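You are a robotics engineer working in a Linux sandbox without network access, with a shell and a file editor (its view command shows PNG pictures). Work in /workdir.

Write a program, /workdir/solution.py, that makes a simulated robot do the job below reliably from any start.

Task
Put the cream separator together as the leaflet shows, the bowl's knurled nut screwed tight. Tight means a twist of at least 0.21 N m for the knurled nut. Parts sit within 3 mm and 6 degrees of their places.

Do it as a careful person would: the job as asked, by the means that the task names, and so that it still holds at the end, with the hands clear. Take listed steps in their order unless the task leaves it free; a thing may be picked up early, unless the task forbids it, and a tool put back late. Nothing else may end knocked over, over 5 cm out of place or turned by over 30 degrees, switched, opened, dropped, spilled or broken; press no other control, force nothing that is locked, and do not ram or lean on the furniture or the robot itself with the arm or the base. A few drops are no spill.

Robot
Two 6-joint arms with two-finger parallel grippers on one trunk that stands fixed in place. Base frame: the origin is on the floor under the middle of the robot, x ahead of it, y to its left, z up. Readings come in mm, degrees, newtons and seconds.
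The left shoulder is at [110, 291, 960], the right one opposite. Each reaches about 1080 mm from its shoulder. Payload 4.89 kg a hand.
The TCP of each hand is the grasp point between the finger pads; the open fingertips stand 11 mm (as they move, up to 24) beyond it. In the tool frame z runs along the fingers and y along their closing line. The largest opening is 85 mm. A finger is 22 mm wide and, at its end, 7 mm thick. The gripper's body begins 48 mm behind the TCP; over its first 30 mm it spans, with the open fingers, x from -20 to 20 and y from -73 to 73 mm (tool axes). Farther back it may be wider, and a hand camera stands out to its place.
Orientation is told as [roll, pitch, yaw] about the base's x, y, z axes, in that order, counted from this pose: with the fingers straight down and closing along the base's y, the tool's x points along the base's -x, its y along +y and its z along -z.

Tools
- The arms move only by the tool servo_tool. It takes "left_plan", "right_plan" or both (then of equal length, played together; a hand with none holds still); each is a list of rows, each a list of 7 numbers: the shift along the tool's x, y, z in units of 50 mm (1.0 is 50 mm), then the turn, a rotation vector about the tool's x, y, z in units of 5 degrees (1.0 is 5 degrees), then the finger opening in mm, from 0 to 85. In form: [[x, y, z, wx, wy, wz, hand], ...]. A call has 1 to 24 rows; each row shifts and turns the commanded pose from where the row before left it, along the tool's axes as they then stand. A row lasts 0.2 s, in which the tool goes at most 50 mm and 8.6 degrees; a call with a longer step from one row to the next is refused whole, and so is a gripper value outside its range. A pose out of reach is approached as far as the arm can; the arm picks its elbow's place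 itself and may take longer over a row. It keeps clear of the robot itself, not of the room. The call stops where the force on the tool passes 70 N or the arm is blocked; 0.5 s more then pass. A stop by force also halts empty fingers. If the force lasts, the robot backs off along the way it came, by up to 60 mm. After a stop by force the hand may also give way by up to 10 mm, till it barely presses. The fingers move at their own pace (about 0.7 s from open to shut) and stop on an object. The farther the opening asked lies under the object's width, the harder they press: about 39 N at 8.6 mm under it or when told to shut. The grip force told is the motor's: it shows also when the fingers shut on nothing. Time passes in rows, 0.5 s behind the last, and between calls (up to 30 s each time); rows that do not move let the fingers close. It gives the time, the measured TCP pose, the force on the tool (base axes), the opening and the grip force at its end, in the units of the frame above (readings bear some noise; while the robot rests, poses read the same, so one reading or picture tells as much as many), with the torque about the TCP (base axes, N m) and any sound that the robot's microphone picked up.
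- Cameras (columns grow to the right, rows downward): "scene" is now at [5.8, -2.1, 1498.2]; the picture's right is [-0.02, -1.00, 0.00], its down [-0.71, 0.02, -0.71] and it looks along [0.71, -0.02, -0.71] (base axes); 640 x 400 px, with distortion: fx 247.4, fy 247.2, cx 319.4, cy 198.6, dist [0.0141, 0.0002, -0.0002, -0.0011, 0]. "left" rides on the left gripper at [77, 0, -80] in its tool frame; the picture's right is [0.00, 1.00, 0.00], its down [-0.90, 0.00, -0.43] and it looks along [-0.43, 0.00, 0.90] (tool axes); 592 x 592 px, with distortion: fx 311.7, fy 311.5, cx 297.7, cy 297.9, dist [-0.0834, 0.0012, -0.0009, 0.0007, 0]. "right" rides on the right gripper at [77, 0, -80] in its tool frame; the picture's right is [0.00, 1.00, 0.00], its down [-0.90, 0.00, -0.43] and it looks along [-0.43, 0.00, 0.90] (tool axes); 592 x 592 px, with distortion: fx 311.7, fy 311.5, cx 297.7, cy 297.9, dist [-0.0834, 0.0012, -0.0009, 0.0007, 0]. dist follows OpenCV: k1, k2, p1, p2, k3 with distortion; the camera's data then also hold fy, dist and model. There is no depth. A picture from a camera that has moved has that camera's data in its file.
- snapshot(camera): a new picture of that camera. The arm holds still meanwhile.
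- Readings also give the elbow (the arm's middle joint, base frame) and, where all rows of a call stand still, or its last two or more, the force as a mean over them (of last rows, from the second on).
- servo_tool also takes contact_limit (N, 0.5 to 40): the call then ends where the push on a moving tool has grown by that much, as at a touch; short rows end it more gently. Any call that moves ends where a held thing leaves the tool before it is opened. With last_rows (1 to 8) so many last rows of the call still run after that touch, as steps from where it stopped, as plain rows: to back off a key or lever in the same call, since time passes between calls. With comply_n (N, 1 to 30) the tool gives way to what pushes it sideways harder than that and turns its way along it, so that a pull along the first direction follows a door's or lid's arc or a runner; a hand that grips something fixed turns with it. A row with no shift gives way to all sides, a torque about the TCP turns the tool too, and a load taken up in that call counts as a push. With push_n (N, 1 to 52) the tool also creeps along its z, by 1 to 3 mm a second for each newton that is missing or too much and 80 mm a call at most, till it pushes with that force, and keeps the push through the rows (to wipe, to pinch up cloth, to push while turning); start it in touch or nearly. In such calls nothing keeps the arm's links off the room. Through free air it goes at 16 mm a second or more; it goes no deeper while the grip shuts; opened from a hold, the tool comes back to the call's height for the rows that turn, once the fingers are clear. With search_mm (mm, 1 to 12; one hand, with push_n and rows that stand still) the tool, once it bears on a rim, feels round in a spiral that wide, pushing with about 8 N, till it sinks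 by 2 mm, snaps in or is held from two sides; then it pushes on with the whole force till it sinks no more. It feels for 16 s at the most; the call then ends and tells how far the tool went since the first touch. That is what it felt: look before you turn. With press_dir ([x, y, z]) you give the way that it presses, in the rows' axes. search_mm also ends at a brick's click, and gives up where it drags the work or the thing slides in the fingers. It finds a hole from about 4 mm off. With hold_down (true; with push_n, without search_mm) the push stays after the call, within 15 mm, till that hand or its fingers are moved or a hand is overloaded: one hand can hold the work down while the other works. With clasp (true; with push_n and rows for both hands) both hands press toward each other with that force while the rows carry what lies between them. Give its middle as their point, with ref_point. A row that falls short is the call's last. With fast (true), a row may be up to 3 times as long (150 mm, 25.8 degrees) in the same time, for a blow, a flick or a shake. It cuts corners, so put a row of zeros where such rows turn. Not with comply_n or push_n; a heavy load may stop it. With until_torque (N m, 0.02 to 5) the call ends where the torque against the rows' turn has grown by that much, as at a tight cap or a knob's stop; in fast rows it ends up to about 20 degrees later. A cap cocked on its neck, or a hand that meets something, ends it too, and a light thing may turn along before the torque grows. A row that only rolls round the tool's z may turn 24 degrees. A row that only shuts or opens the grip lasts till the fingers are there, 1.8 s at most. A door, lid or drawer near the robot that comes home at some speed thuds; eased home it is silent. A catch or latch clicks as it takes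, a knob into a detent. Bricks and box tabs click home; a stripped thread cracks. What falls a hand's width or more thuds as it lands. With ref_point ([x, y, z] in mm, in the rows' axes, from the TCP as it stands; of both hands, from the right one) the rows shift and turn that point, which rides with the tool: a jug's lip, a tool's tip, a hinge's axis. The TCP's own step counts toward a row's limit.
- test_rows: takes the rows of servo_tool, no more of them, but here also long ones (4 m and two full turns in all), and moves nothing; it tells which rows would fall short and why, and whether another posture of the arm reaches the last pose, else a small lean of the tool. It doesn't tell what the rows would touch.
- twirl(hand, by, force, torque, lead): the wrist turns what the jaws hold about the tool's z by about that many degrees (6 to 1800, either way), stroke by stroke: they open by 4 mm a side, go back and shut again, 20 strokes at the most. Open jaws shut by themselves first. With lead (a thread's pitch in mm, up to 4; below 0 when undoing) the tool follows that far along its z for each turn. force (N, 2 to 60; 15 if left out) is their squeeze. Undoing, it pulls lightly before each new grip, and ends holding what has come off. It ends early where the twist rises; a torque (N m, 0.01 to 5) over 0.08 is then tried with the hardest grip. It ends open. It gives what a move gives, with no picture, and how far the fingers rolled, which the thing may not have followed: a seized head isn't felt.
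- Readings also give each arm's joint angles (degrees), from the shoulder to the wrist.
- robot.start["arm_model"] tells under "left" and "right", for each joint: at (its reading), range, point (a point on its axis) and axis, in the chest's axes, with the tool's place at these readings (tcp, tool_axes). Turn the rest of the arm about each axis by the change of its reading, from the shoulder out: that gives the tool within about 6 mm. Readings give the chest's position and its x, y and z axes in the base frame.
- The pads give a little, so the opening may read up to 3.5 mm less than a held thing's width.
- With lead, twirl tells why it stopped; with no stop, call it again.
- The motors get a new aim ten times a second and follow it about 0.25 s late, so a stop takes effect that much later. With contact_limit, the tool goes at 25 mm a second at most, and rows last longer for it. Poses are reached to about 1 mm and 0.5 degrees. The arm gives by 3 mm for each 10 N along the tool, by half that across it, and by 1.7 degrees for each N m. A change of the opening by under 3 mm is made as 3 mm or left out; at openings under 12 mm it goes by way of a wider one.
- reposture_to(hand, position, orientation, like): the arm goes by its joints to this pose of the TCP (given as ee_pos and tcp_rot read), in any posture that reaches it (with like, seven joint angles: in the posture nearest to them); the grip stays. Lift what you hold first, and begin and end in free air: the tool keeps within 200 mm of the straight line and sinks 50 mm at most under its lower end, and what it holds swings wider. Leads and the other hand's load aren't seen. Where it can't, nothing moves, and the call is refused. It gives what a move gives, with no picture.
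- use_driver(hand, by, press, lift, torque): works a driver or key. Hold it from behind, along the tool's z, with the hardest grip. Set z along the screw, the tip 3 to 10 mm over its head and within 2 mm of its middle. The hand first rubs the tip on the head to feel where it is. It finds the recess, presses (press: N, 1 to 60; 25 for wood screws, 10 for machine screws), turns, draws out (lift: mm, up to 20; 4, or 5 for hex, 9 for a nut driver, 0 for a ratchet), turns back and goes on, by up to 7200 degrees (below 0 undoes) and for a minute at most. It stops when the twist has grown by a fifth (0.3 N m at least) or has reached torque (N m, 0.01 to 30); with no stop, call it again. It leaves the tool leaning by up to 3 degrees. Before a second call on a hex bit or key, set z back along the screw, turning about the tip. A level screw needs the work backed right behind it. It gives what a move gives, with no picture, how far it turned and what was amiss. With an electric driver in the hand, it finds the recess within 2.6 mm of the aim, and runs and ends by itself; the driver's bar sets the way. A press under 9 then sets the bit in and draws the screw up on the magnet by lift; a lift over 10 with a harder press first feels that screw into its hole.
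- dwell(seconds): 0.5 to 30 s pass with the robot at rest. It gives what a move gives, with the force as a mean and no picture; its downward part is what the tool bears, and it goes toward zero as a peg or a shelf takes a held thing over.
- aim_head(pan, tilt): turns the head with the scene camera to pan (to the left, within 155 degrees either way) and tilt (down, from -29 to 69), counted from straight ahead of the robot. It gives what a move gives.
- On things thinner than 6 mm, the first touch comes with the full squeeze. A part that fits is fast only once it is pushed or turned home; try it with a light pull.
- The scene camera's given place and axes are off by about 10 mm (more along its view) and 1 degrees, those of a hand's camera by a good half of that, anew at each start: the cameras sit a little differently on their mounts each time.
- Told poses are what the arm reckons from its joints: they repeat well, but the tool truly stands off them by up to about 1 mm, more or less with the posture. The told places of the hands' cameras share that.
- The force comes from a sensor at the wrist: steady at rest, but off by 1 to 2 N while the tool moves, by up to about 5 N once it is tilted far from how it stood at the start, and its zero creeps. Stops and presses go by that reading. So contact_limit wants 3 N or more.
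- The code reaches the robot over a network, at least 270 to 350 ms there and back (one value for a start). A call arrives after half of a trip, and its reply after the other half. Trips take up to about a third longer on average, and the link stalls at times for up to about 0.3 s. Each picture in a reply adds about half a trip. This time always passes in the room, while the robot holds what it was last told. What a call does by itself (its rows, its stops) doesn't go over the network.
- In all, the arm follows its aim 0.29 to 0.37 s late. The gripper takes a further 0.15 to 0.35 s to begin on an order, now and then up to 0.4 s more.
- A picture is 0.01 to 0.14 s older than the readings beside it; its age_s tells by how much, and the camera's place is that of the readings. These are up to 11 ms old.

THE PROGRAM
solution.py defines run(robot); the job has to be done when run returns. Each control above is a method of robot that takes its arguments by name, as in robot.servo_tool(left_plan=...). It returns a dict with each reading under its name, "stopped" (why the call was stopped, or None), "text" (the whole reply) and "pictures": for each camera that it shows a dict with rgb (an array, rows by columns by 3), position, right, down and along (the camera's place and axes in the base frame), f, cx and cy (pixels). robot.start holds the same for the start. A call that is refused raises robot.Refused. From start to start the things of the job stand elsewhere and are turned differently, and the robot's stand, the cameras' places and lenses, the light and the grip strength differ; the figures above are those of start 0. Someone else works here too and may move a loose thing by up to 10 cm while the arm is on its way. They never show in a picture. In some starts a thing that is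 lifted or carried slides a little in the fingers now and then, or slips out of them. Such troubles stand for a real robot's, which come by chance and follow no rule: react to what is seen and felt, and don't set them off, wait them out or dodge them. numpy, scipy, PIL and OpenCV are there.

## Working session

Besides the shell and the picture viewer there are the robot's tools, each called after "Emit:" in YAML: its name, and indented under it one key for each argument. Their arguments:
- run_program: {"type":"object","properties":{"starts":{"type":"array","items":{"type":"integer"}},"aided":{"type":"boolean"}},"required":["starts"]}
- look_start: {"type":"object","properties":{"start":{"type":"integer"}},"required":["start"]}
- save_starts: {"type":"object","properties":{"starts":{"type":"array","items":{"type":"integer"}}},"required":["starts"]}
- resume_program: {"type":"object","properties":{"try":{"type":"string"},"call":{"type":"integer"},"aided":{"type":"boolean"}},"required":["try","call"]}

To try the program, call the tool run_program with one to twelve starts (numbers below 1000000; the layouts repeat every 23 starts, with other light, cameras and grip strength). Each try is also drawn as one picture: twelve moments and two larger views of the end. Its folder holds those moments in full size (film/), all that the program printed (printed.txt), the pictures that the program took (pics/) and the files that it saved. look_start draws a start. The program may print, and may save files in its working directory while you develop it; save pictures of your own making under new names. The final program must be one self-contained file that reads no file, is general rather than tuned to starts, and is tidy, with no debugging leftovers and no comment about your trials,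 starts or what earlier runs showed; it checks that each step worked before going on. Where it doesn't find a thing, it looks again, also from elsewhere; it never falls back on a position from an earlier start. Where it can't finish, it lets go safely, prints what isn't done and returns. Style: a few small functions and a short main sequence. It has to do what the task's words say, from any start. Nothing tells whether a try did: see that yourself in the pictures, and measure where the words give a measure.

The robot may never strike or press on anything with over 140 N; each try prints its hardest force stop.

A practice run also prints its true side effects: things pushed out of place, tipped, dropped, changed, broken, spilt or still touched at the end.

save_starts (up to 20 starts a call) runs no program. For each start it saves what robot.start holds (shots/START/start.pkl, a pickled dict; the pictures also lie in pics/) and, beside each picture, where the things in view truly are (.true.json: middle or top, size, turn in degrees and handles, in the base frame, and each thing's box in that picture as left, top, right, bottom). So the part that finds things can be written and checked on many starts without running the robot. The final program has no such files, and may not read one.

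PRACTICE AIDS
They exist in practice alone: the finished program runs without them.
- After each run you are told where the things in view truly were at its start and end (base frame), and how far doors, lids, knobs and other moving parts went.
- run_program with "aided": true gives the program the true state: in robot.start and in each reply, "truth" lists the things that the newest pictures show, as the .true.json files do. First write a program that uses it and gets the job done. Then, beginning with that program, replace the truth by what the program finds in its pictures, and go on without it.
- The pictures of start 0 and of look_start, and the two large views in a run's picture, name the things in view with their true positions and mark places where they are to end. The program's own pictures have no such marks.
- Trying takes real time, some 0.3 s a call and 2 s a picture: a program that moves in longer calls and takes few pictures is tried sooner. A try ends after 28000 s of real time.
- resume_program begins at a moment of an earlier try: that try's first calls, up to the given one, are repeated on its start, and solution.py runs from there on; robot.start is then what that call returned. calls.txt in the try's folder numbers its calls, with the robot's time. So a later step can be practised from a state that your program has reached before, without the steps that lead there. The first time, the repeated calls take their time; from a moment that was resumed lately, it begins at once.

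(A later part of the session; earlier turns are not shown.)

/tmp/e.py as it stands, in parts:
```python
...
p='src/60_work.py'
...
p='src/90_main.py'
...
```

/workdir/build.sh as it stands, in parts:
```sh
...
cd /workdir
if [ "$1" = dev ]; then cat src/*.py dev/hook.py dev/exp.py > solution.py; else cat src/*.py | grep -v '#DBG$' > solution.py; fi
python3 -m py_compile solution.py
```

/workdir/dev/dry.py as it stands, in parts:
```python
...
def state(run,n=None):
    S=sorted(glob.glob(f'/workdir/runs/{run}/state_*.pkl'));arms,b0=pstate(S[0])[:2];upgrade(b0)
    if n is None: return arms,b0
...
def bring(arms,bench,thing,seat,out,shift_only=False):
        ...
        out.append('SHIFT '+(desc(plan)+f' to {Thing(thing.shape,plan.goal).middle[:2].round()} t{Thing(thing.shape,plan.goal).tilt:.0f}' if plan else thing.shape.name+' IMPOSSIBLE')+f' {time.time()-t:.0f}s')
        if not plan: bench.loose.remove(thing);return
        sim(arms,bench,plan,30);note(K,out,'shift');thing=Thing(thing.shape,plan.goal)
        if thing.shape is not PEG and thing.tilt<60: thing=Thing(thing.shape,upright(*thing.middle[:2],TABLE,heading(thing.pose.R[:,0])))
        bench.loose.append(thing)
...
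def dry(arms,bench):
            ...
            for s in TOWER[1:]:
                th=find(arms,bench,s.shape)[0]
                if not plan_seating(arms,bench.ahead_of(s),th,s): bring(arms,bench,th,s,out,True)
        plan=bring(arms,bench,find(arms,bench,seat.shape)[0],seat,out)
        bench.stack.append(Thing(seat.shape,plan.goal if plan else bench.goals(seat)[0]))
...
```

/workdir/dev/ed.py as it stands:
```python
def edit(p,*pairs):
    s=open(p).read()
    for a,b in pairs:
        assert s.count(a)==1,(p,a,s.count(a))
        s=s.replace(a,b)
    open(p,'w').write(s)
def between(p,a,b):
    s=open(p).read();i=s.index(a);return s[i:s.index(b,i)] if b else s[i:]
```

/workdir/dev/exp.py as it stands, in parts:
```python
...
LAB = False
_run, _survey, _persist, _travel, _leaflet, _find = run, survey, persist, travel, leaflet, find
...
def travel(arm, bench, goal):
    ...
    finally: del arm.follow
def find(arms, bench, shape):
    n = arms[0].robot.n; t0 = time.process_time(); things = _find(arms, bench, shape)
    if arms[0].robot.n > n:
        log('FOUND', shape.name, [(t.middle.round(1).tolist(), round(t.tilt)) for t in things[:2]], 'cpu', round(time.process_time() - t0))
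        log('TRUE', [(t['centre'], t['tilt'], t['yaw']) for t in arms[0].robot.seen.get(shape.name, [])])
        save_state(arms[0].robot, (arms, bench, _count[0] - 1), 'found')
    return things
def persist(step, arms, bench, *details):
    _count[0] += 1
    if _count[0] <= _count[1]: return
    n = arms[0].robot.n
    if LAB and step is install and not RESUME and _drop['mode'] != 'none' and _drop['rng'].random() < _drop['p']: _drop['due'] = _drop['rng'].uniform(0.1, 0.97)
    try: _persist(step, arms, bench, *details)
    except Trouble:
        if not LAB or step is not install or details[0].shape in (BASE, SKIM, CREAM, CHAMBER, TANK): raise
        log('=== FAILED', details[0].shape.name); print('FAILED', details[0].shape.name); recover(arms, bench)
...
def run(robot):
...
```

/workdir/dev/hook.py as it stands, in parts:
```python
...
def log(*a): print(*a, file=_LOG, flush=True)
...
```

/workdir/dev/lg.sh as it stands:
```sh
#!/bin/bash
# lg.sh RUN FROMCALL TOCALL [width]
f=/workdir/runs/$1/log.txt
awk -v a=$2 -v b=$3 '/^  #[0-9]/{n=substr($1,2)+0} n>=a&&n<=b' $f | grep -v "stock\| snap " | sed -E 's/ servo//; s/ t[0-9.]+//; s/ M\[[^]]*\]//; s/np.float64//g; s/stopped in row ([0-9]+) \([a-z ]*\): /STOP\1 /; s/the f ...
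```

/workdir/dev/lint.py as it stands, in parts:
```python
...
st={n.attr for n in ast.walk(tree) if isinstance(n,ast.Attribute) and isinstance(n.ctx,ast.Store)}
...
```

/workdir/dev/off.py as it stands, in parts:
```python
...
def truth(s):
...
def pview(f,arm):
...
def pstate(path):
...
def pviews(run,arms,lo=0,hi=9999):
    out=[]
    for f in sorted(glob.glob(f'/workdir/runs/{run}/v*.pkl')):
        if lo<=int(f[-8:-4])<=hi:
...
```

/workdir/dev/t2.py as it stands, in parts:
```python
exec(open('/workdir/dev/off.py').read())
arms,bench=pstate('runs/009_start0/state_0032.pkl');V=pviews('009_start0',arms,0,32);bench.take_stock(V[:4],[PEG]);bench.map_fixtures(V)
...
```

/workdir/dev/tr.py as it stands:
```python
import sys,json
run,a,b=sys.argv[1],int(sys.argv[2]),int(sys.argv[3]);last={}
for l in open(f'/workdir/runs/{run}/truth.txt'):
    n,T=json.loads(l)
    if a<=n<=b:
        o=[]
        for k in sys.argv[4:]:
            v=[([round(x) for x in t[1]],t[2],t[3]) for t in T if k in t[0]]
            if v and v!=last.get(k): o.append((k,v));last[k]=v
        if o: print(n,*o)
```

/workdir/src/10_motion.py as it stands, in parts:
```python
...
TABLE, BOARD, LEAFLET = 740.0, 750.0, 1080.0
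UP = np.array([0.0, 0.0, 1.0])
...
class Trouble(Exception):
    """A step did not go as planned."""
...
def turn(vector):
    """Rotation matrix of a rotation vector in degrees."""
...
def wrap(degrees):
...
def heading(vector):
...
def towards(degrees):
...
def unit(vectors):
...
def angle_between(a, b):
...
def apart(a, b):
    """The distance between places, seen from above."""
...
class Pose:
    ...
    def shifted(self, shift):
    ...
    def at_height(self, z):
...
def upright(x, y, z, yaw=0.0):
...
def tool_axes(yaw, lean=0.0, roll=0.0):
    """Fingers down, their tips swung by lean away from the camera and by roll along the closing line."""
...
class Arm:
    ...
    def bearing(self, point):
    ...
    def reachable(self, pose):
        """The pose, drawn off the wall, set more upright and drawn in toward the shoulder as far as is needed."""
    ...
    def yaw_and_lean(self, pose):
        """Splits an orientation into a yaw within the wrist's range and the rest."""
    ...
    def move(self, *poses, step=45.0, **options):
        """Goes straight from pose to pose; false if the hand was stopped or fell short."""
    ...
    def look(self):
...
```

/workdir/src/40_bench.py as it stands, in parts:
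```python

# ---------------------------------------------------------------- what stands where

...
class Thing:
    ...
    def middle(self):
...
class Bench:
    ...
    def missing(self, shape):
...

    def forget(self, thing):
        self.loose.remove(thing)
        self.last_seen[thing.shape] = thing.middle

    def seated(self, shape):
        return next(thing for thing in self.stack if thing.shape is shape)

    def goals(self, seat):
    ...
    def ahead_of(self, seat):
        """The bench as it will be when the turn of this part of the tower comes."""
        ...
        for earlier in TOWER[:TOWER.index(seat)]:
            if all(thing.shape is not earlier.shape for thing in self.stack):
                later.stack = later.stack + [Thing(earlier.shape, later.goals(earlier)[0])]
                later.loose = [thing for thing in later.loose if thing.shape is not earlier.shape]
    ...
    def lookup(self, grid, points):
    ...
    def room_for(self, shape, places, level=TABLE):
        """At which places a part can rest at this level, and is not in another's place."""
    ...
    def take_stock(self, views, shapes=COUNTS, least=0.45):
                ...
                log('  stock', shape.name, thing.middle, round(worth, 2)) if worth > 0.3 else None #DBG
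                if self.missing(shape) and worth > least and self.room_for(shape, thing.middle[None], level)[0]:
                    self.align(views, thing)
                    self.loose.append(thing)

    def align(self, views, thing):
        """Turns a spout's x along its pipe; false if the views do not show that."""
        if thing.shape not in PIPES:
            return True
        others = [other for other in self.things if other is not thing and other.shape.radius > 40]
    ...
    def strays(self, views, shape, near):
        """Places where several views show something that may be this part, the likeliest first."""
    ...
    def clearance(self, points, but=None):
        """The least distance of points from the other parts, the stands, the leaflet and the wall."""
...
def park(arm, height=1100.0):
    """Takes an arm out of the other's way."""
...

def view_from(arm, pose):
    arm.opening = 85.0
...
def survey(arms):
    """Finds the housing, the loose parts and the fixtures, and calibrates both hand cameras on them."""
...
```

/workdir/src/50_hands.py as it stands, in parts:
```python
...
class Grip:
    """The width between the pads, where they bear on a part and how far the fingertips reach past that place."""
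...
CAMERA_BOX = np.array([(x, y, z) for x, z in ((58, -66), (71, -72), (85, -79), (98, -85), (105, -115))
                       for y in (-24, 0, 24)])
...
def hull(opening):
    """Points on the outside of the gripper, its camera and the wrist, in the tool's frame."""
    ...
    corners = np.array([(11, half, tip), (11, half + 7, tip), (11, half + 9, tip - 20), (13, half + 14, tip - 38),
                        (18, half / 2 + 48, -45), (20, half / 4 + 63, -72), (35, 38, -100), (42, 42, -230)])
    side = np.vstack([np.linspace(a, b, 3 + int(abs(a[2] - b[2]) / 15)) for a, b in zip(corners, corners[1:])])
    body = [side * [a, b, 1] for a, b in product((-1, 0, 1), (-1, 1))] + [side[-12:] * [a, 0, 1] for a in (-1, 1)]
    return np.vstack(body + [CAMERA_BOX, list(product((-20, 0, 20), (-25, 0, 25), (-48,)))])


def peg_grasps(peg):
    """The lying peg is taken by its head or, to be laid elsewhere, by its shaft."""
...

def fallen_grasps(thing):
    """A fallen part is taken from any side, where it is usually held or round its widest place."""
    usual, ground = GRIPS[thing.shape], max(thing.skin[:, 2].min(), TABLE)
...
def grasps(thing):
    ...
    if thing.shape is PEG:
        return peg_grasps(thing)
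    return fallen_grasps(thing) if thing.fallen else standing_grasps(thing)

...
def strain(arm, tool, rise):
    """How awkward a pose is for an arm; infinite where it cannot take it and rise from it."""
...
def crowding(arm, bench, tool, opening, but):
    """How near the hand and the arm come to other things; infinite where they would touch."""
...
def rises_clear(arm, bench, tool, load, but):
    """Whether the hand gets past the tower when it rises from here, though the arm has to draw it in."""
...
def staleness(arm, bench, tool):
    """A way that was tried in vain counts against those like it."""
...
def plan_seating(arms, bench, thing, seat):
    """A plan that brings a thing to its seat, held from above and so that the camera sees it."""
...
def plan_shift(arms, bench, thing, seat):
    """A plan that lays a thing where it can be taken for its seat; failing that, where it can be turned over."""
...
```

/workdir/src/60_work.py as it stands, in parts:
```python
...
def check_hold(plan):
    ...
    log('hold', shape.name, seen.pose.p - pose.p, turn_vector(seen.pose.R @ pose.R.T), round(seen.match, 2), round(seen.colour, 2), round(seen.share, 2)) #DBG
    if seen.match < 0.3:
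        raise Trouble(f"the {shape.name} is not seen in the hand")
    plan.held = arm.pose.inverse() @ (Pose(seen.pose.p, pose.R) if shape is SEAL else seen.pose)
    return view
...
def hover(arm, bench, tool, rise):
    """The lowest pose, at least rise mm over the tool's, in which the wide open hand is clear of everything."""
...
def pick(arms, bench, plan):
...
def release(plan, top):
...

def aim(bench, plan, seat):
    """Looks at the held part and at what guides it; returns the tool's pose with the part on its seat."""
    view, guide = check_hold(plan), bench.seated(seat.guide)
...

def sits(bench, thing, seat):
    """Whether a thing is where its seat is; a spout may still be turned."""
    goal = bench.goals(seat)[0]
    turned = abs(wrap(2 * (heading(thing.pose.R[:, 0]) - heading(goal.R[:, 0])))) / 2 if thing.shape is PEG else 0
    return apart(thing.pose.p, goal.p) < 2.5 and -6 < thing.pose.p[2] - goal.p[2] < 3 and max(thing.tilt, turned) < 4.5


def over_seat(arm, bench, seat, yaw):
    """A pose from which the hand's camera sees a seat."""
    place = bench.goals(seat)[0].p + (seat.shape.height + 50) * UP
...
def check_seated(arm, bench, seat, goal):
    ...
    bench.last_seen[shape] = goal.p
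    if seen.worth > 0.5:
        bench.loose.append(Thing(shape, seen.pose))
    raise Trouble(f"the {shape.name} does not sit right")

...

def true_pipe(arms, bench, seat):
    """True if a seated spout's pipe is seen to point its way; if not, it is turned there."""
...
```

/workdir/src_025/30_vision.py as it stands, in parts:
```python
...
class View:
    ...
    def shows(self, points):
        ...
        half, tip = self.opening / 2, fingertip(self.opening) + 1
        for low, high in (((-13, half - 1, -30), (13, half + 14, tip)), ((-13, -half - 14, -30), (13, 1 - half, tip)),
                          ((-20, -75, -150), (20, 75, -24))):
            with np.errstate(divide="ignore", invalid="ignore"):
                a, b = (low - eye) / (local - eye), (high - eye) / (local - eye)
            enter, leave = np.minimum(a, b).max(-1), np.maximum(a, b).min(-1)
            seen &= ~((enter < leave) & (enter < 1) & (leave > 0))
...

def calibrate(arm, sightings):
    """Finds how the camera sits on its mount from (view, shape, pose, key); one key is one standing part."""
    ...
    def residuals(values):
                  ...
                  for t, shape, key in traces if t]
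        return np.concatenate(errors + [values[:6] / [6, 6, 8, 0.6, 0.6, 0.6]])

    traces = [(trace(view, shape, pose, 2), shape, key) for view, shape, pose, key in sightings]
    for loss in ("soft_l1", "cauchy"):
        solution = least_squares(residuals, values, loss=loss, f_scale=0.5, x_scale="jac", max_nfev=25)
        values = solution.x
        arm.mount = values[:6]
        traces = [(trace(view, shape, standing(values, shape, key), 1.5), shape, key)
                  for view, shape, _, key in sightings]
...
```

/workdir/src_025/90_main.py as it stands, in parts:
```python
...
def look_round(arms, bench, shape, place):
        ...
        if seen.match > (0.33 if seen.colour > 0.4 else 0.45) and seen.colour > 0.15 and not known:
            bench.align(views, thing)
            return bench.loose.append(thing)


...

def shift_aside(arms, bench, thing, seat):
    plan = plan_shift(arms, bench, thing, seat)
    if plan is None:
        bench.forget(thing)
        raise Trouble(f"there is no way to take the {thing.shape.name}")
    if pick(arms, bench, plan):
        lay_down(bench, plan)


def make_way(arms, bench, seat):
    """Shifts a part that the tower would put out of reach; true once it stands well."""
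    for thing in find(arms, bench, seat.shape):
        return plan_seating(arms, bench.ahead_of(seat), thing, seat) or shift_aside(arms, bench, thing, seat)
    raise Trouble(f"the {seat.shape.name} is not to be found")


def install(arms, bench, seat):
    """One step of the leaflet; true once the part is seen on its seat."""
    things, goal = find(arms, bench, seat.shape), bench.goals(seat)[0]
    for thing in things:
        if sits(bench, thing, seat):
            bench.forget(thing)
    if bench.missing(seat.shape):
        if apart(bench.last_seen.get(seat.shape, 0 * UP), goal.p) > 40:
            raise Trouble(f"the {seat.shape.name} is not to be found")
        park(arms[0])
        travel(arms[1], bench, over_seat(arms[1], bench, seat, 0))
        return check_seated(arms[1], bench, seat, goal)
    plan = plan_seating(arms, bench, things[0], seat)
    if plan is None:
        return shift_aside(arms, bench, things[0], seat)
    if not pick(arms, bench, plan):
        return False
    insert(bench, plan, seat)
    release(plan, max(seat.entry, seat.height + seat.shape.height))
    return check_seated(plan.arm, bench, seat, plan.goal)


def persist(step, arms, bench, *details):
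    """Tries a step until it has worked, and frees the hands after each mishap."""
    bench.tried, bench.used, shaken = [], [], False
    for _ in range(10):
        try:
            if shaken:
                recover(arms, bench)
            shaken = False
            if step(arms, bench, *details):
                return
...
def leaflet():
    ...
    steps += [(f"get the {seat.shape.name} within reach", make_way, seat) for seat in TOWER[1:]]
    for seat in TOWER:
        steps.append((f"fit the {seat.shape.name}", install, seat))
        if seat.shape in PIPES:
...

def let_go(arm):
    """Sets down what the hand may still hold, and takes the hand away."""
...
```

View /workdir/pics/m.png

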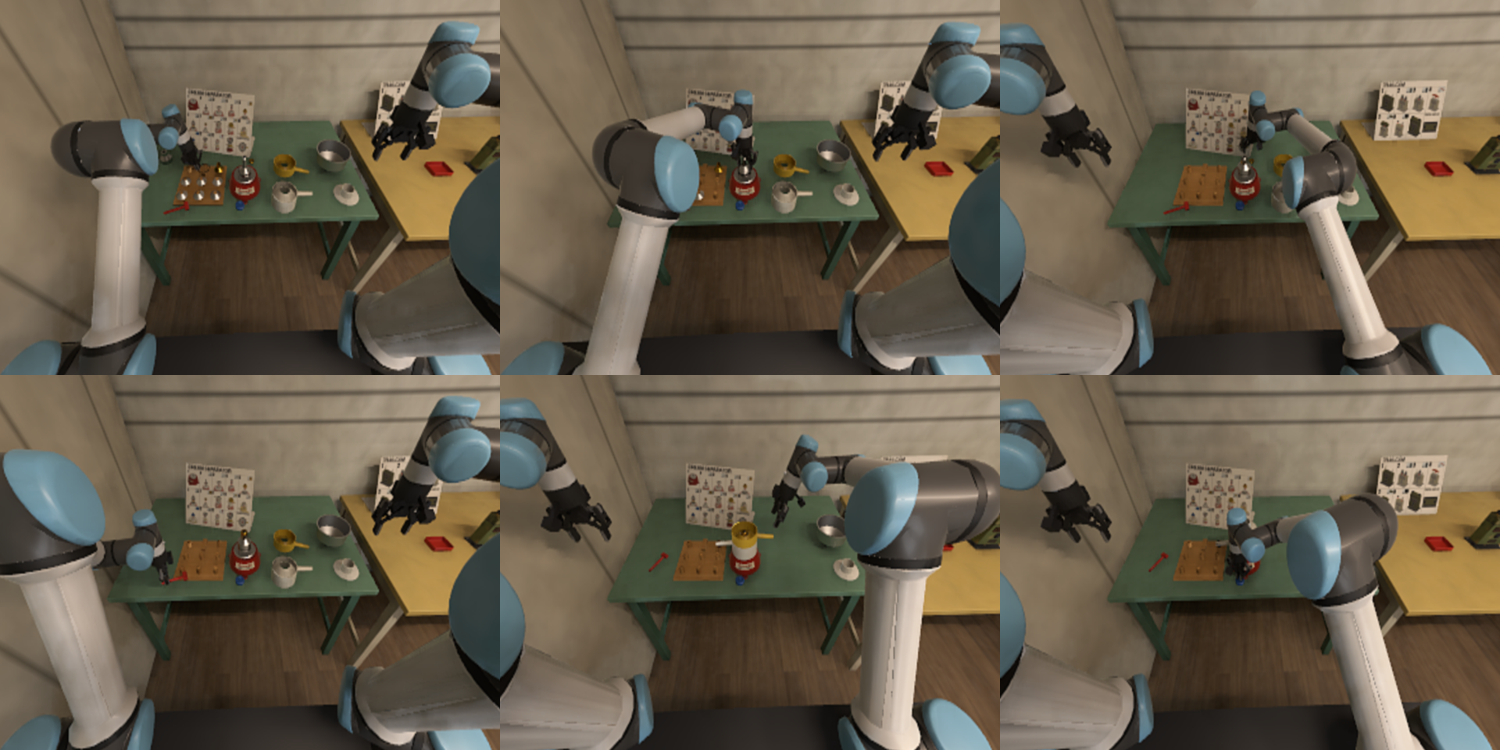

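```bash
cd /workdir; ls -l --time-style=full-iso runs/025_start23/state_0035.pkl runs/025_start23/film.png runs/025_start29/film.png src_025/90_main.py | cut -c30-; python3 dev/tr.py 025_start30 470 510 "tap peg" | tail -6; dev/lg.sh 025_start30 466 482 150 | grep -v "w85\|w84"; for s in 23 24 25 27 28 29 31 33 34; do grep -h "^sits tap" runs/025_start$s/log.txt | tail -1; done
```

```text
337 1970-01-01 00:00:00.000000000 +0000 runs/025_start23/film.png
471 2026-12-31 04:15:37.856770806 +0000 runs/025_start23/state_0035.pkl
534 1970-01-01 00:00:00.000000000 +0000 runs/025_start29/film.png
380 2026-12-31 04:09:18.256870135 +0000 src_025/90_main.py
472 ('tap peg', [([801, 49, 1059], 3, 89.0)])
481 ('tap peg', [([799, 49, 1027], 0, 89.0)])
498 ('tap peg', [([798, 49, 1027], 0, 86.0)])
hold tap peg [ 2.63 -0.69 -0.65] [-0.34 -1.29 -0.01] 0.93 0.68 0.88
  guide milk tank [-0.97 -0.45 -0.  ] 0.72 0.97
  #467 l [777.9,47.8,1114.0] [-0.1,-54.2,-0.8] F[-1.1,-0.8,1.9] w38.1 g36.2 {cl: 8}  
  #468 l [778.0,49.0,1114.2] [-0.1,-53.7,-0.3] F[-1.7,-1.3,1.2] w38.1 g37.2 {cl: 8}  
  #469 l [778.0,49.1,1114.1] [-0.1,-54.2,-0.8] F[-1.1,-1.3,1.1] w38.1 g36.8 {cl: 8}  
  #470 l [777.4,48.5,1107.4] [-0.1,-54.2,-0.8] F[-0.5,-1.1,1.0] w38.1 g36.7 {cl: 4} STOP8 touch
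put tap peg [798.14  48.19 987.55] over seat 20.5 short -4 [-0.5 -1.1  1. ]
  #471 l [778.0,48.8,1118.8] [-0.1,-54.2,-0.8] F[-2.0,-1.3,0.9] w38.1 g36.5   
hold tap peg [-0.42 -0.14  0.18] [-0.07  0.18  0.  ] 0.93 0.65 0.88
  guide milk tank [-0.89 -0.33  0.  ] 0.7 0.95
  #473 l [778.1,48.5,1113.6] [0.7,-54.2,-1.0] F[-1.8,-1.2,1.7] w38.1 g37.0 {cl: 8}  
  #474 l [778.0,48.7,1108.0] [0.7,-54.3,-1.0] F[-1.3,-1.2,2.4] w38.1 g36.5 {cl: 4} STOP8 touch
  #475 l [775.2,47.3,1086.8] [0.9,-54.0,-1.5] F[-1.2,-0.6,2.1] w38.1 g36.0 {'push_n': 6,'search_mm': 3,'press_dir': [0.81,-0.00,0.58]} STOP3 it sank a
  #476 l [774.9,47.4,1086.7] [0.9,-54.1,-1.5] F[-0.7,-1.2,2.9] w38.1 g37.0 {cl: 4} STOP4 touch
put tap peg [795.04  48.22 967.01] over seat 0.0 short -4 [-0.7 -1.2  2.9]
  #477 l [774.9,47.4,1086.8] [0.9,-54.1,-1.5] F[-1.4,-0.9,1.9] w48.1 g0.1   
  #478 l [775.6,47.2,1119.6] [0.9,-54.1,-1.5] F[-1.8,-1.1,0.9] w48.1 g0.0   
sits tap peg [-0.17 -0.95 -0.36] [-0.33 -0.01 -0.39] 0.71 0.6 1.0
=== install tap peg state at call 481
sits tap peg [-0.14  0.05 -0.02] [0.2  0.08 0.53] 0.7 0.57 1.0
sits tap peg [-0.07 -0.29 -0.85] [-0.44 -0.04 -0.13] 0.71 0.62 1.0
sits tap peg [-0.08  0.51  0.08] [-0.3   0.31 -0.34] 0.68 0.62 1.0
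sits tap peg [-0.1   0.16 -0.55] [-0.37  0.04 -0.22] 0.71 0.6 1.0
sits tap peg [-0.18  0.18  0.27] [ 0.27 -0.94  0.75] 0.74 0.55 0.97
sits tap peg [-0.05 -0.31  0.1 ] [0.45 1.   1.23] 0.69 0.62 1.0
sits tap peg [-0.11  1.08 -0.32] [ 0.12  0.12 -0.76] 0.73 0.62 1.0
sits tap peg [-0.06  0.85 -0.59] [0.58 0.45 0.97] 0.71 0.62 1.0
sits tap peg [ 0.14  0.2  -0.54] [-0.36  0.1  -0.71] 0.68 0.57 1.0
```

```bash
cd /workdir && dev/lg.sh 025_start30 481 510 130; python3 dev/tr.py 025_start30 300 510 "cream spout" "skim milk spout" | cut -c1-150| tail -22; for s in 23 24 25 27 28 29 30 31 33 34; do grep "  pipe" runs/025_start$s/log.txt | awk '/skim milk spout (8|9)[0-9]\.|cream spout -(8|9)[0-9]\./{printf "%s%.1f ", substr($2,1,1), $(NF-3)+$(NF-1)}'; echo; done; ls -l --time-style=full-iso runs/025_start*/log.txt | cut -c44-53,64- | tr '\n' ' '
```

```text
sits tap peg [-0.17 -0.95 -0.36] [-0.33 -0.01 -0.39] 0.71 0.6 1.0
=== install tap peg state at call 481
  #482 l [800.3,191.0,957.6] [-0.1,-20.0,-90.2] F[-1.1,-0.9,0.6] w85.3 g0.1   
  #483 l [800.1,190.2,941.4] [-0.1,-20.0,-90.2] F[-1.0,-0.7,0.7] w85.3 g0.0 {cl: 10}  
  pipe skim milk spout 90.0 by -0.4 0.81
  #485 l [499.1,479.7,1099.5] [-0.3,-0.2,-0.1] F[0.5,-0.8,0.1] w85.3 g0.0   
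  #486 r [798.4,-92.1,978.3] [-0.2,-20.0,89.7] F[0.1,0.7,-0.2] w85.3 g0.1   
  #487 r [798.3,-92.5,973.5] [0.3,-20.0,90.0] F[0.0,0.9,0.3] w85.3 g0.0 {cl: 10}  
  pipe cream spout -91.2 by 5.1 0.77
  #489 r [798.3,-92.5,973.5] [0.3,-20.0,90.0] F[0.1,0.8,0.4] w48.3 g0.1   
  #490 r [806.8,-68.4,907.4] [-0.1,-20.0,93.7] F[0.3,1.2,0.4] w48.3 g0.0 {cl: 5}  
  #491 r [806.7,-68.4,907.4] [-0.1,-20.0,93.7] F[-0.4,0.8,1.3] w18.1 g17.6   
  #492 r [798.4,-68.7,907.5] [-0.2,-20.0,90.0] F[-0.1,0.5,1.0] w18.1 g17.5 {cl: 8}  
  #493 r [798.4,-68.7,907.5] [-0.2,-20.0,90.1] F[0.2,0.9,0.7] w48.3 g0.1   
  #494 r [798.3,-92.9,973.0] [-0.2,-20.0,90.1] F[0.4,0.8,-0.2] w48.3 g0.0   
  #495 r [499.0,-478.6,1100.2] [-0.1,0.3,-0.1] F[-0.3,0.4,-1.0] w48.3 g0.1   
  #496 l [801.0,191.9,955.5] [0.0,-19.7,-90.1] F[-1.1,-0.6,0.2] w85.3 g0.1   
  #497 l [800.7,190.9,942.6] [0.0,-19.7,-90.1] F[-0.7,-0.8,0.8] w85.3 g0.1 {cl: 10}  
  pipe skim milk spout 89.6 by -0.3 0.83
  #499 l [500.5,480.6,1098.7] [-0.3,0.0,0.0] F[0.2,-0.7,-0.1] w85.3 g0.1   
  #500 r [799.5,-92.1,979.6] [-0.2,-19.9,89.8] F[-0.1,0.6,0.6] w85.3 g0.0   
  #501 r [797.5,-92.5,973.4] [-0.2,-19.9,89.8] F[0.2,1.0,0.4] w85.3 g0.0 {cl: 10}  
  pipe cream spout -86.1 by -4.7 0.76
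=== true_pipes  state at call 502
  #503 r [501.3,-481.2,1099.1] [0.2,0.2,0.2] F[-0.4,0.5,-0.9] w85.3 g0.1   
303 ('cream spout', [([880, -172, 765], 0, -99.0)]) ('skim milk spout', [([717, -224, 777], 0, 86.0)])
309 ('skim milk spout', [([718, -226, 807], 0, 87.0)])
313 ('skim milk spout', [([800, 91, 964], 0, -90.0)])
322 ('skim milk spout', [([799, 89, 854], 0, -90.0)])
336 ('cream spout', [([878, -171, 795], 0, -100.0)])
339 ('cream spout', [([798, 9, 951], 0, -92.0)])
347 ('cream spout', [([798, 9, 898], 0, -91.0)])
481 ('cream spout', [([801, 11, 898], 0, -86.0)]) ('skim milk spout', [([799, 89, 854], 0, -91.0)])
498 ('cream spout', [([797, 11, 898], 0, -90.0)])
s90.7 s90.7 c-86.7 s90.5 c-90.4 s90.6 c-90.2 
s91.3 s91.1 c-85.8 s91.1 c-89.8 s91.2 c-89.8 
s89.4 s89.5 c-90.3 s89.4 c-90.4 
s90.3 s90.2 c-93.0 s90.1 c-90.4 s90.1 c-90.3 
s89.9 s89.8 c-97.6 s89.9 c-90.0 s90.0 c-90.0 
s89.6 s89.7 c-90.8 s89.2 c-90.1 
s90.1 c-98.0 s90.0 c-91.2 s89.6 c-86.1 s89.3 c-90.8 
s89.1 s88.9 c-90.9 s88.8 c-90.6 
s90.1 s90.1 c-96.8 s90.3 c-90.7 s90.3 c-90.7 
s90.0 s89.9 c-92.5 s90.2 c-92.5 
5:09:32.93000 runs/025_start23/log.txt 5:03:48.64000 runs/025_start24/log.txt 5:07:23.74000 runs/025_start25/log.txt 4:30:59.17000 runs/025_start26/log.txt 5:05:51.57000 runs/025_start27/log.txt 5:08:19.48000 runs/025_start28/log.txt 5:13:14.83000 runs/025_start29/log.txt 5:10:14.19000 runs/025_start30/log.txt 5:15:37.42000 runs/025_start31/log.txt 5:06:29.53000 runs/025_start32/log.txt 5:04:02.30000 runs/025_start33/log.txt 5:14:27.56000 runs/025_start34/log.txt 
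```

```bash
cd /workdir && python3 - <<'EOF'
import sys;sys.path.insert(0,'/workdir/dev')
from ed import *
edit('src/30_vision.py',
("""        for low, high in (((-13, half - 1, -30), (13, half + 14, tip)), ((-13, -half - 14, -30), (13, 1 - half, tip)),
                          ((-20, -75, -150), (20, 75, -24))):
            with np.errstate(divide="ignore", invalid="ignore"):
                a, b = (low - eye) / (local - eye), (high - eye) / (local - eye)
""","""        boxes = np.array([[(-13, half - 1, -30), (13, half + 14, tip)], [(-20, half / 2, -50), (20, 75, -24)],
                          [(-20, 0, -150), (20, 75, -42)]])
        for corners in np.r_[boxes, boxes * [1, -1, 1]]:
            with np.errstate(divide="ignore", invalid="ignore"):
                a, b = ((corner - eye) / (local - eye) for corner in corners)
"""),
("""        return np.concatenate(errors + [values[:6] / [6, 6, 8, 0.6, 0.6, 0.6]])

    traces = [(trace(view, shape, pose, 2), shape, key) for view, shape, pose, key in sightings]
    for loss in ("soft_l1", "cauchy"):
        solution = least_squares(residuals, values, loss=loss, f_scale=0.5, x_scale="jac", max_nfev=25)
        values = solution.x
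        arm.mount = values[:6]
""","""        return np.r_[0.4 * np.arcsinh(np.concatenate(errors) / 0.4), values[:6] / [6, 6, 8, 0.5, 0.5, 0.5]]

    traces = [(trace(view, shape, pose, 2), shape, key) for view, shape, pose, key in sightings]
    for _ in range(2):
        values = least_squares(residuals, values, x_scale="jac", max_nfev=25).x
        arm.mount = values[:6]
"""))
EOF
cat > dev/t_sur.py <<'EOF'
from off import *
import io,contextlib
def replay(run):
    F=sorted(glob.glob(f'/workdir/runs/{run}/v*.pkl'));arms=[Arm(FakeRobot,s) for s in('left','right')];it=iter(F);M=[]
    old=pstate(sorted(glob.glob(f'/workdir/runs/{run}/state_*'))[0]);G=globals();cal=G['calibrate']
    G['view_from']=lambda arm,pose: pview(next(it),arm);G['park']=lambda *a:None;Arm.roam=lambda *a:None
    def c(arm,s): r=cal(arm,s);M.append(arm.mount.copy());return r
    G['calibrate']=c;buf=io.StringIO()
    with contextlib.redirect_stdout(buf): bench=survey(arms)
    G['calibrate']=cal
    T=truth(int(run.split('start')[1]));err=[min(apart(t.middle,c) for c in T[t.shape.name]) for t in bench.loose if t.shape.name in T and t.shape is not PEG]
    pipes=re.findall(r'pipe.* ([\d.]+)\n',buf.getvalue())
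    print(run[9:],len(bench.loose),'H',bench.housing.pose.p[:2].round(1),'err %.1f %.1f'%(np.mean(err),max(err)),'| 1st-2nd',[np.abs(M[i]-M[i+2]).reshape(2,3).max(1).round(1).tolist() for i in (0,1)],'| vs old',[np.abs(a.mount-o.mount).reshape(2,3).max(1).round(1).tolist() for a,o in zip(arms,old[0])],pipes,flush=True)
for r in sys.argv[1:]: replay(r)
EOF
cd dev; (python3 t_sur.py 025_start{32,23,24,25,26,27} > /tmp/a.txt 2>&1 &); python3 t_sur.py 025_start{28,29,30,31,33,34} 2>&1 | cut -c1-200; sleep 10; cut -c1-200 /tmp/a.txt
```

```text
Traceback (most recent call last):
  File "/workdir/dev/t_sur.py", line 14, in <module>
    for r in sys.argv[1:]: replay(r)
                           ~~~~~~^^^
  File "/workdir/dev/t_sur.py", line 9, in replay
    with contextlib.redirect_stdout(buf): bench=survey(arms)
                                                ~~~~~~^^^^^^
  File "/workdir/src/40_bench.py", line 342, in survey
    arms[0].left_limit = left_end([view_from(arms[0], Pose(np.array([630, 320, 1090.0]), tool_axes(0)))]) - 50
                                   ~~~~~~~~~^^^^^^^^^^^^^^^^^^^^^^^^^^^^^^^^^^^^^^^^^^^^^^^^^^^^^^^^^^^
  File "/workdir/src/40_bench.py", line 304, in view_from
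    return arm.look()
           ~~~~~~~~^^
  File "/workdir/src/10_motion.py", line 237, in look
    return View(self.robot.snapshot(camera=self.side)["pictures"][self.side], self)
                ^^^^^^^^^^^^^^^^^^^
AttributeError: type object 'FakeRobot' has no attribute 'snapshot'
Traceback (most recent call last):
  File "/workdir/dev/t_sur.py", line 14, in <module>
    for r in sys.argv[1:]: replay(r)
                           ~~~~~~^^^
  File "/workdir/dev/t_sur.py", line 9, in replay
    with contextlib.redirect_stdout(buf): bench=survey(arms)
                                                ~~~~~~^^^^^^
  File "/workdir/src/40_bench.py", line 342, in survey
    arms[0].left_limit = left_end([view_from(arms[0], Pose(np.array([630, 320, 1090.0]), tool_axes(0)))]) - 50
                                   ~~~~~~~~~^^^^^^^^^^^^^^^^^^^^^^^^^^^^^^^^^^^^^^^^^^^^^^^^^^^^^^^^^^^
  File "/workdir/src/40_bench.py", line 304, in view_from
    return arm.look()
           ~~~~~~~~^^
  File "/workdir/src/10_motion.py", line 237, in look
    return View(self.robot.snapshot(camera=self.side)["pictures"][self.side], self)
                ^^^^^^^^^^^^^^^^^^^
AttributeError: type object 'FakeRobot' has no attribute 'snapshot'
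```

```bash
cd /workdir/dev && sed -i 's/G=globals();/import off;G=vars(off);/' t_sur.py; (python3 t_sur.py 025_start{32,23,24,25,26,27} > /tmp/a.txt 2>&1 &); python3 t_sur.py 025_start{28,29,30,31,33,34} 2>&1 | cut -c1-200; sleep 15; cut -c1-200 /tmp/a.txt
```

```text
28 17 H [749.6 -50.4] err 0.8 1.4 | 1st-2nd [[0.4, 0.1], [1.1, 0.6]] | vs old [[0.0, 0.0], [0.0, 0.0]] ['0.76', '0.89']
29 17 H [750.1  -0.3] err 1.1 4.4 | 1st-2nd [[0.5, 0.2], [1.3, 0.4]] | vs old [[0.1, 0.0], [0.1, 0.0]] ['0.79', '0.69']
30 17 H [799.7  49.1] err 1.1 1.9 | 1st-2nd [[0.4, 0.4], [0.9, 0.3]] | vs old [[0.0, 0.0], [0.1, 0.0]] ['0.79', '0.61']
31 17 H [ 749.8 -100.1] err 0.7 1.1 | 1st-2nd [[0.5, 0.3], [0.3, 0.1]] | vs old [[0.0, 0.0], [0.0, 0.0]] ['0.81', '0.92']
33 17 H [800.3  -0.5] err 0.8 1.3 | 1st-2nd [[0.8, 0.2], [1.0, 0.4]] | vs old [[0.0, 0.0], [0.1, 0.0]] ['0.87', '0.6']
34 17 H [749.9 -50.4] err 0.5 0.9 | 1st-2nd [[0.7, 0.2], [1.2, 0.3]] | vs old [[0.1, 0.0], [0.0, 0.0]] ['0.68', '0.91']
32 17 H [749.9  -0.5] err 1.0 2.0 | 1st-2nd [[0.6, 0.2], [0.5, 0.3]] | vs old [[0.1, 0.0], [5.2, 4.0]] ['0.85', '0.49']
23 17 H [749.7  -0.1] err 0.7 1.1 | 1st-2nd [[0.5, 0.1], [0.1, 0.5]] | vs old [[0.0, 0.0], [0.0, 0.0]] ['0.84', '0.89']
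24 17 H [749.9 100.4] err 1.3 2.0 | 1st-2nd [[0.3, 0.2], [1.5, 0.5]] | vs old [[0.1, 0.0], [0.1, 0.0]] ['0.61', '0.81']
25 17 H [750.2 -50.3] err 0.7 1.2 | 1st-2nd [[0.1, 0.5], [0.3, 0.2]] | vs old [[0.1, 0.0], [0.0, 0.0]] ['0.85', '0.88']
26 17 H [800. -50.] err 1.7 3.5 | 1st-2nd [[1.5, 0.7], [0.9, 0.3]] | vs old [[0.1, 0.0], [0.0, 0.0]] ['0.87', '0.74']
27 17 H [750.  -50.9] err 0.9 2.6 | 1st-2nd [[0.7, 0.2], [0.4, 0.2]] | vs old [[0.0, 0.0], [0.0, 0.0]] ['0.73', '0.79']
```

```bash
cd /workdir && python3 - <<'EOF'
import sys;sys.path.insert(0,'/workdir/dev')
from ed import *
edit('src/40_bench.py',
("""                if self.missing(shape) and worth > least and self.room_for(shape, thing.middle[None], level)[0]:
                    self.align(views, thing)
                    self.loose.append(thing)
""","""                if self.missing(shape) and worth > least and self.room_for(shape, thing.middle[None], level)[0]:
                    self.enter(views, thing)

    def enter(self, views, thing):
        \"\"\"Lists a loose part; a spout only if it shows which way its pipe points.\"\"\"
        if self.align(views, thing):
            self.loose.append(thing)
"""),
("""    def seated(self, shape):
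        return next(thing for thing in self.stack if thing.shape is shape)
""","""    def seated(self, shape):
        return next((thing for thing in self.stack if thing.shape is shape), None)
"""),
("            if all(thing.shape is not earlier.shape for thing in self.stack):\n","            if not self.seated(earlier.shape):\n"),
("""    def forget(self, thing):
""","""    def at_hand(self, shape):
        \"\"\"The loose parts of a shape, the fallen and the nearest to the housing first; none while one is missing.\"\"\"
        things = [thing for thing in self.loose if thing.shape is shape and not self.missing(shape)]
        return sorted(things, key=lambda thing: (not thing.fallen, apart(thing.pose.p, self.housing.pose.p)))

    def forget(self, thing):
"""))
edit('src/50_hands.py',
("(35, 38, -100), (42, 42, -230)])","(35, 38, -100), (42, 42, -230)])"),
("""    return np.vstack(body + [CAMERA_BOX, list(product((-20, 0, 20), (-25, 0, 25), (-48,)))])
""","""    return np.vstack(body + [CAMERA_BOX, circle(50, -128, 12), list(product((-20, 0, 20), (-25, 0, 25), (-48,)))])
"""),
("""def fallen_grasps(thing):
""","""def head_grasps(peg):
    \"\"\"A peg that stands up is taken by its head.\"\"\"
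    for yaw, lean in product(range(0, 360, 90), range(-50, 51, 10)):
        grip = Grip(37.4 if yaw % 180 else 14.2, 110, 8, 0, 10)
        yield abs(lean) / 5, grip, peg.pose @ grip.tool(yaw, lean)


def fallen_grasps(thing):
"""),
("""        return peg_grasps(thing)
""","""        return peg_grasps(thing) if thing.tilt > 60 else head_grasps(thing)
"""))
open('src/50_hands.py','a').write('''

def strokes(arm, thing):
    """Strokes of the shut fingers through a thing's place: its shift, and the tool's poses from first to last."""
    offsets, ground = thing.skin - thing.middle, np.r_[thing.middle[:2], max(thing.skin[:, 2].min(), TABLE)]
    for way, lean, twist, side in product(range(0, 360, 20), (0, 22, 45), (-70, 0, 70), (-0.6, 0, 0.6)):
        along, across = towards(way), towards(way + 90)
        tool = Grip(0, 0, 0, 2, 0).tool(arm.bearing(ground) + twist, lean)
        tool = tool.shifted(ground + side * (offsets @ across).max() * across)
        yield 45 * along, [tool.shifted(reach * along) for reach in ((offsets @ along).min() - 17, 0, 25)]


def plan_nudge(arms, bench, thing):
    """The arm and the stroke that best push a thing out into the open."""
    def scope(shift):
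        skin = thing.skin + shift
        room = min(bench.clearance(skin, thing), bench.lookup(bench.inland, skin).min() - 20, 30)
        return 2 * room - abs(skin[:, 0].mean() - 760) / 3

    ways = [(sum(strain(arm, tool, 45) + staleness(arm, bench, tool) for tool in stroke) / 3 - scope(shift), arm, stroke)
            for arm in arms for shift, stroke in strokes(arm, thing)]
    least, best = np.inf, (None, None)
    for cost, arm, stroke in sorted(ways, key=lambda way: way[0]):
        if cost >= least:
            break
        cost += max(crowding(arm, bench, tool, 0, but) for tool, but in zip(stroke, (None, thing, thing))) / 2
        if cost < least and rises_clear(arm, bench, stroke[0], hull(0), thing):
            least, best = cost, (arm, stroke)
    return best
''')
edit('src/60_work.py',
("""    if seen.match < 0.3:
        raise Trouble(f"the {shape.name} is not seen in the hand")
""","""    if seen.share and seen.match < 0.3:
        raise Trouble(f"the {shape.name} is not seen in the hand")
"""),
("""def aim(bench, plan, seat):
""","""def nudge(arms, bench, thing):
    \"\"\"Pushes a thing that cannot be taken where it lies; it then has to be looked for again.\"\"\"
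    arm, stroke = plan_nudge(arms, bench, thing)
    if arm is None:
        bench.forget(thing)
        raise Trouble(f"there is no way to take the {thing.shape.name}")
    log('nudge', thing.shape.name, arm.side, *arm.yaw_and_lean(stroke[0]), stroke[0].p, stroke[-1].p) #DBG
    park(arms[arm is arms[0]])
    arm.opening = 0.0
    travel(arm, bench, hover(arm, bench, stroke[0], 50))
    bench.forget(thing)
    bench.tried.append((arm, stroke[0].R))
    arm.move(stroke[0].shifted(25 * UP), stroke[0], step=4.0, contact_limit=4)
    if arm.pose.p[2] < stroke[0].p[2] + 12:
        arm.move(stroke[-1].at_height(arm.pose.p[2] + 1), step=4.0, contact_limit=8)
    arm.move(arm.reachable(arm.pose.shifted(60 * UP + 4 * unit(stroke[0].p - stroke[-1].p))), step=10.0)


def aim(bench, plan, seat):
"""),
(between('src/60_work.py',"def sits(","def over_seat"),'''def sits(bench, thing, seat):
    """Whether a thing is where its seat is; a spout may still be turned a little."""
    goals = bench.goals(seat)
    turned = min(angle_between(thing.pose.R[:, 0], goal.R[:, 0]) for goal in goals)
    miss = thing.pose.p - goals[0].p
    return np.hypot(*miss[:2]) < 2.5 and -6 < miss[2] < 3 and thing.tilt < 4.5 and turned < (15, 3.5)[thing.shape is PEG]


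'''),
("""    if seen.worth > 0.5:
        bench.loose.append(Thing(shape, seen.pose))
""","""    if seen.worth > 0.5:
        bench.enter(views, Thing(shape, seen.pose))
"""),
(between('src/60_work.py',"def true_pipe(","# ------"),'''def see_pipe(arm, bench, seat, yaw):
    """Looks at a seated spout from about where its pipe should be; returns which way the pipe points."""
    spout, goal = bench.seated(seat.shape), bench.goals(seat)[0]
    for aside, back in ((0, 70), (-25, 120), (25, 120)):
        arm.opening = 85.0
        travel(arm, bench, arm.reachable(on_pipe(seat, goal, yaw + aside) @ upright(0, 0, -back)))
        if bench.align([arm.look()], spout):
            return heading(spout.pose.R[:, 0])
    raise Trouble(f"the pipe of the {seat.shape.name} is not seen")


def true_pipe(arms, bench, seat):
    """True if a seated spout's pipe is seen to point its way; if not, it is turned, or listed to be fitted anew."""
    goal, top = bench.goals(seat)[0], bench.stack[-1]
    due = heading(goal.R[:, 0])
    arm, other = arms if due > 0 else arms[::-1]
    park(other)
    error = wrap(see_pipe(arm, bench, seat, due) - due)
    if abs(error) < (3.5 if top.shape is PEG else 2):
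        return True
    if top.shape is not seat.shape or sits(bench, top, seat):
        turn_pipe(arm, seat, goal, due + error)
    if top.shape is PEG or top.shape is seat.shape and not sits(bench, top, seat):
        bench.loose.append(bench.stack.pop())
    return False


'''))
edit('src/90_main.py',
("""            bench.align(views, thing)
            return bench.loose.append(thing)
""","""            return bench.enter(views, thing)
"""),
(between('src/90_main.py',"def find(","# ------"),'''def find(arms, bench, shape):
    """Looks for a missing part where it was last seen, then all over the table."""
    if shape in bench.last_seen:
        look_round(arms, bench, shape, bench.last_seen[shape])
    if bench.missing(shape):
        for place in bench.strays(review(arms, bench), shape, bench.last_seen.get(shape, bench.housing.middle))[:3]:
            if bench.missing(shape):
                look_round(arms, bench, shape, place)


'''),
(between('src/90_main.py',"def shift_aside(","def persist("),'''def shift_aside(arms, bench, thing, seat):
    """Lays a thing where it can be taken for its seat, or else pushes it toward such a place."""
    plan = plan_shift(arms, bench, thing, seat)
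    if plan is None:
        nudge(arms, bench, thing)
    elif pick(arms, bench, plan):
        lay_down(bench, plan)


def make_way(arms, bench, seat):
    """Shifts a part that the tower would put out of reach; true once it stands well."""
    for thing in bench.at_hand(seat.shape):
        return plan_seating(arms, bench.ahead_of(seat), thing, seat) or shift_aside(arms, bench, thing, seat)
    raise Trouble(f"the {seat.shape.name} is not to be found")


def install(arms, bench, seat):
    """One step of the leaflet; true once the part is seen on its seat."""
    things, goal = bench.at_hand(seat.shape), bench.goals(seat)[0]
    for thing in things:
        if sits(bench, thing, seat):
            bench.forget(thing)
    if bench.missing(seat.shape):
        if apart(bench.last_seen.get(seat.shape, 0 * UP), goal.p) > 40:
            raise Trouble(f"the {seat.shape.name} is not to be found")
        park(arms[0])
        travel(arms[1], bench, over_seat(arms[1], bench, seat, 0))
        return check_seated(arms[1], bench, seat, goal)
    plan = plan_seating(arms, bench, things[0], seat)
    if plan is None:
        return shift_aside(arms, bench, things[0], seat)
    if not pick(arms, bench, plan):
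        return False
    insert(bench, plan, seat)
    release(plan, max(seat.entry, seat.height + seat.shape.height))
    return check_seated(plan.arm, bench, seat, plan.goal)


def build_up(arms, bench, seat):
    """A step of the tower; true once the part is seen on its seat, and the pipes are seen to point their ways."""
    if not (bench.seated(seat.shape) or install(arms, bench, seat)):
        return False
    spouts = [spout for spout in TOWER[:2] if bench.seated(spout.shape)]
    return seat.shape in (CHAMBER, FLOAT) or all(true_pipe(arms, bench, spout) for spout in spouts)


'''),
("""    for _ in range(10):
        try:
            if shaken:
                recover(arms, bench)
            shaken = False
""","""    for _ in range(12):
        try:
            if shaken:
                recover(arms, bench)
            shaken = False
            for shape in filter(bench.missing, COUNTS):
                find(arms, bench, shape)
"""),
(between('src/90_main.py',"""    for seat in TOWER:
        steps.append""","def let_go"),'''    return steps + [(f"fit the {seat.shape.name}", build_up, seat) for seat in TOWER]


'''))
edit('dev/exp.py',
("""    n = arms[0].robot.n; t0 = time.process_time(); things = _find(arms, bench, shape)
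""","""    n = arms[0].robot.n; t0 = time.process_time(); _find(arms, bench, shape); things = bench.at_hand(shape)
"""),("    return things\ndef persist","def persist"),
("if LAB and step is install and","if LAB and step in (install, build_up) and"),
("if not LAB or step is not install or","if not LAB or step not in (install, build_up) or"))
edit('dev/dry.py',("th=find(arms,bench,s.shape)[0]","th=bench.at_hand(s.shape)[0]"),("find(arms,bench,seat.shape)[0]","bench.at_hand(seat.shape)[0]"),
("""        if not plan: bench.loose.remove(thing);return
""","""        if not plan:
            t=time.time();arm,st=plan_nudge(arms,bench,thing);out.append(f'NUDGE {arm.side} {arm.yaw_and_lean(st[0])} {st[0].p.round()} {st[-1].p.round()} {time.time()-t:.0f}s' if arm else 'no nudge');bench.loose.remove(thing);return
"""))
EOF
./build.sh; python3 dev/lint.py; cd dev; (python3 t_why.py "0:460:necked top disc" "10:291:tap peg" "13:519:tap peg" > /tmp/a.txt 2>&1 &); python3 t_why.py "025_start26:281:knurled nut" "11:550:knurled nut" | cut -c1-250; python3 dry.py 025_start29; cut -c1-250 /tmp/a.txt
```

```text
unused globals {'run', 'AllRound'}
unused methods set() unused attrs set()
long [1392, 1598] lines 1917
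big [('hunt', 23), ('survey', 24), ('screw_nut', 25)]
knurled nut [1070.79 -186.51  755.09] 91 hd 5 housing [800. -50.] {'strain': 918, 'cream spout': 2} ok 0 []
    SHIFT knurled nut IMPOSSIBLE 4s | no nudge NO
knurled nut [ 864.   -204.42  740.85] 122 hd -95 housing [749. -51.] {'strain': 124} ok 0 []
    SHIFT knurled nut IMPOSSIBLE 2s | no nudge NO
025_start29 17 SHIFT peg:l y-74 l-0>-0 c5 to [710. 440.] t89 4s | peg:l y-0 l-35>54 c14 | rows 1324 slow 32s top 1199 cpu 20
necked top disc [831.14  59.91 758.14] 117 hd 147 housing [750.  -0.] {'housing': 109, 'strain': 1084, 'tap peg': 2, 'links': 9} ok 0 []
    SHIFT necked top disc IMPOSSIBLE 15s | NUDGE left (np.float64(-95.03074894468975), array([ -0., -22.,   0.])) [881.  71. 768.] [815.  95. 768.] 8s NO
```

```bash
cd /workdir && python3 - <<'EOF'
import sys;sys.path.insert(0,'/workdir/dev')
from ed import *
edit('src/50_hands.py',(between('src/50_hands.py',"    for way, lean, twist, side in product(range(0, 360, 20)","def plan_nudge"),'''    for lean, twist in product((0, 25, 45, 60), (-90, 0, 90)):
        tool = Pose(0 * UP, tool_axes(arm.bearing(ground), lean) @ turn(twist * UP))
        tool = (tool @ upright(0, 0, -fingertip(0))).shifted(ground + (2 + np.abs(tool.R[2, :2]) @ [11, 7]) * UP)
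        for way, side in product(range(0, 360, 20), (-0.6, 0, 0.6)):
            along, across = towards(way), towards(way + 90)
            start = tool.shifted(side * (offsets @ across).max() * across)
            yield 40 * along, [start.shifted(reach * along) for reach in ((offsets @ along).min() - 17, 0, 20)]


'''),
("""    ways = [(sum(strain(arm, tool, 45) + staleness(arm, bench, tool) for tool in stroke) / 3 - scope(shift), arm, stroke)
            for arm in arms for shift, stroke in strokes(arm, thing)]
""","""    def effort(arm, stroke):
        return max(strain(arm, tool, 45) for tool in stroke) + staleness(arm, bench, stroke[0])

    ways = [(effort(arm, stroke) - scope(shift), arm, stroke) for arm in arms for shift, stroke in strokes(arm, thing)]
"""))
edit('src/60_work.py',("""    miss = thing.pose.p - goals[0].p
    return np.hypot(*miss[:2]) < 2.5 and -6 < miss[2] < 3 and thing.tilt < 4.5 and turned < (15, 3.5)[thing.shape is PEG]
""","""    placed = apart(thing.pose.p, goals[0].p) < 2.5 and -6 < thing.pose.p[2] - seat.height < 3
    return placed and thing.tilt < 4.5 and turned < (4 if thing.shape is PEG else 15)
"""))
EOF
cd dev; cut -c1-250 /tmp/a.txt | tail -4; python3 t_why.py "025_start26:281:knurled nut" | cut -c1-250;  ./lg.sh 022_start11 520 550 120 | grep -v "w85\|w84" | tail -12; ls ../runs/022_start11/v05[34]* | xargs -n1 basename | tr '\n' ' '
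```

```text
necked top disc [831.14  59.91 758.14] 117 hd 147 housing [750.  -0.] {'housing': 109, 'strain': 1084, 'tap peg': 2, 'links': 9} ok 0 []
    SHIFT necked top disc IMPOSSIBLE 15s | NUDGE left (np.float64(-95.03074894468975), array([ -0., -22.,   0.])) [881.  71. 768.] [815.  95. 768.] 8s NO
tap peg [866.86 127.84 746.68] 89 hd -2 housing [800.   0.] {'strain': 580, 'necked top disc': 23, 'links': 202, 'board': 36, 'milk tank': 2, 'cone disc': 18, 'stand': 2, 'housing': 17} ok 0 []
    SHIFT tap peg IMPOSSIBLE 16s | NUDGE left (np.float64(-89.9052285969592), array([  0., -22.,   0.])) [930. 172. 769.] [887.  97. 769.] 6s NO
knurled nut [1070.79 -186.51  755.09] 91 hd 5 housing [800. -50.] {'strain': 918, 'cream spout': 2} ok 0 []
    SHIFT knurled nut IMPOSSIBLE 4s | no nudge NO
sits knurled nut [-0.03 -0.   -0.86] [ 0.04 -0.07  0.  ] 0.01 0.0 1.0
sits knurled nut [ 0.13  0.26 -1.22] [ 0.23  0.27 -0.  ] 0.01 0.0 1.0
sits knurled nut [ 0.13  0.01 -0.71] [0.13 0.3  0.  ] 0.02 0.0 1.0
MISHAP the knurled nut does not sit right
  strays [([869.0,-209.0,759.0],49)]
  strays [([881.0,-212.0,758.0],30)]
  locate [(122,(0.38)),(61,(0.37)),(124,(0.29)),(53,(0.26)),(77,(0.23)),(123,(0.23)),(106,(0.22)),(106,(0.21))]
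located knurled nut [ 864.   -204.42  740.85] 122 [ 864.47 -199.2   744.17] 0.38 0.42 1.0
FOUND knurled nut [([864.0,-204.4,740.9],122)] cpu 7
TRUE []
=== found state at call 550
MISHAP there is no way to take the knurled nut
v0531.pkl v0538.pkl v0540.pkl v0542.pkl v0546.pkl v0548.pkl 
```

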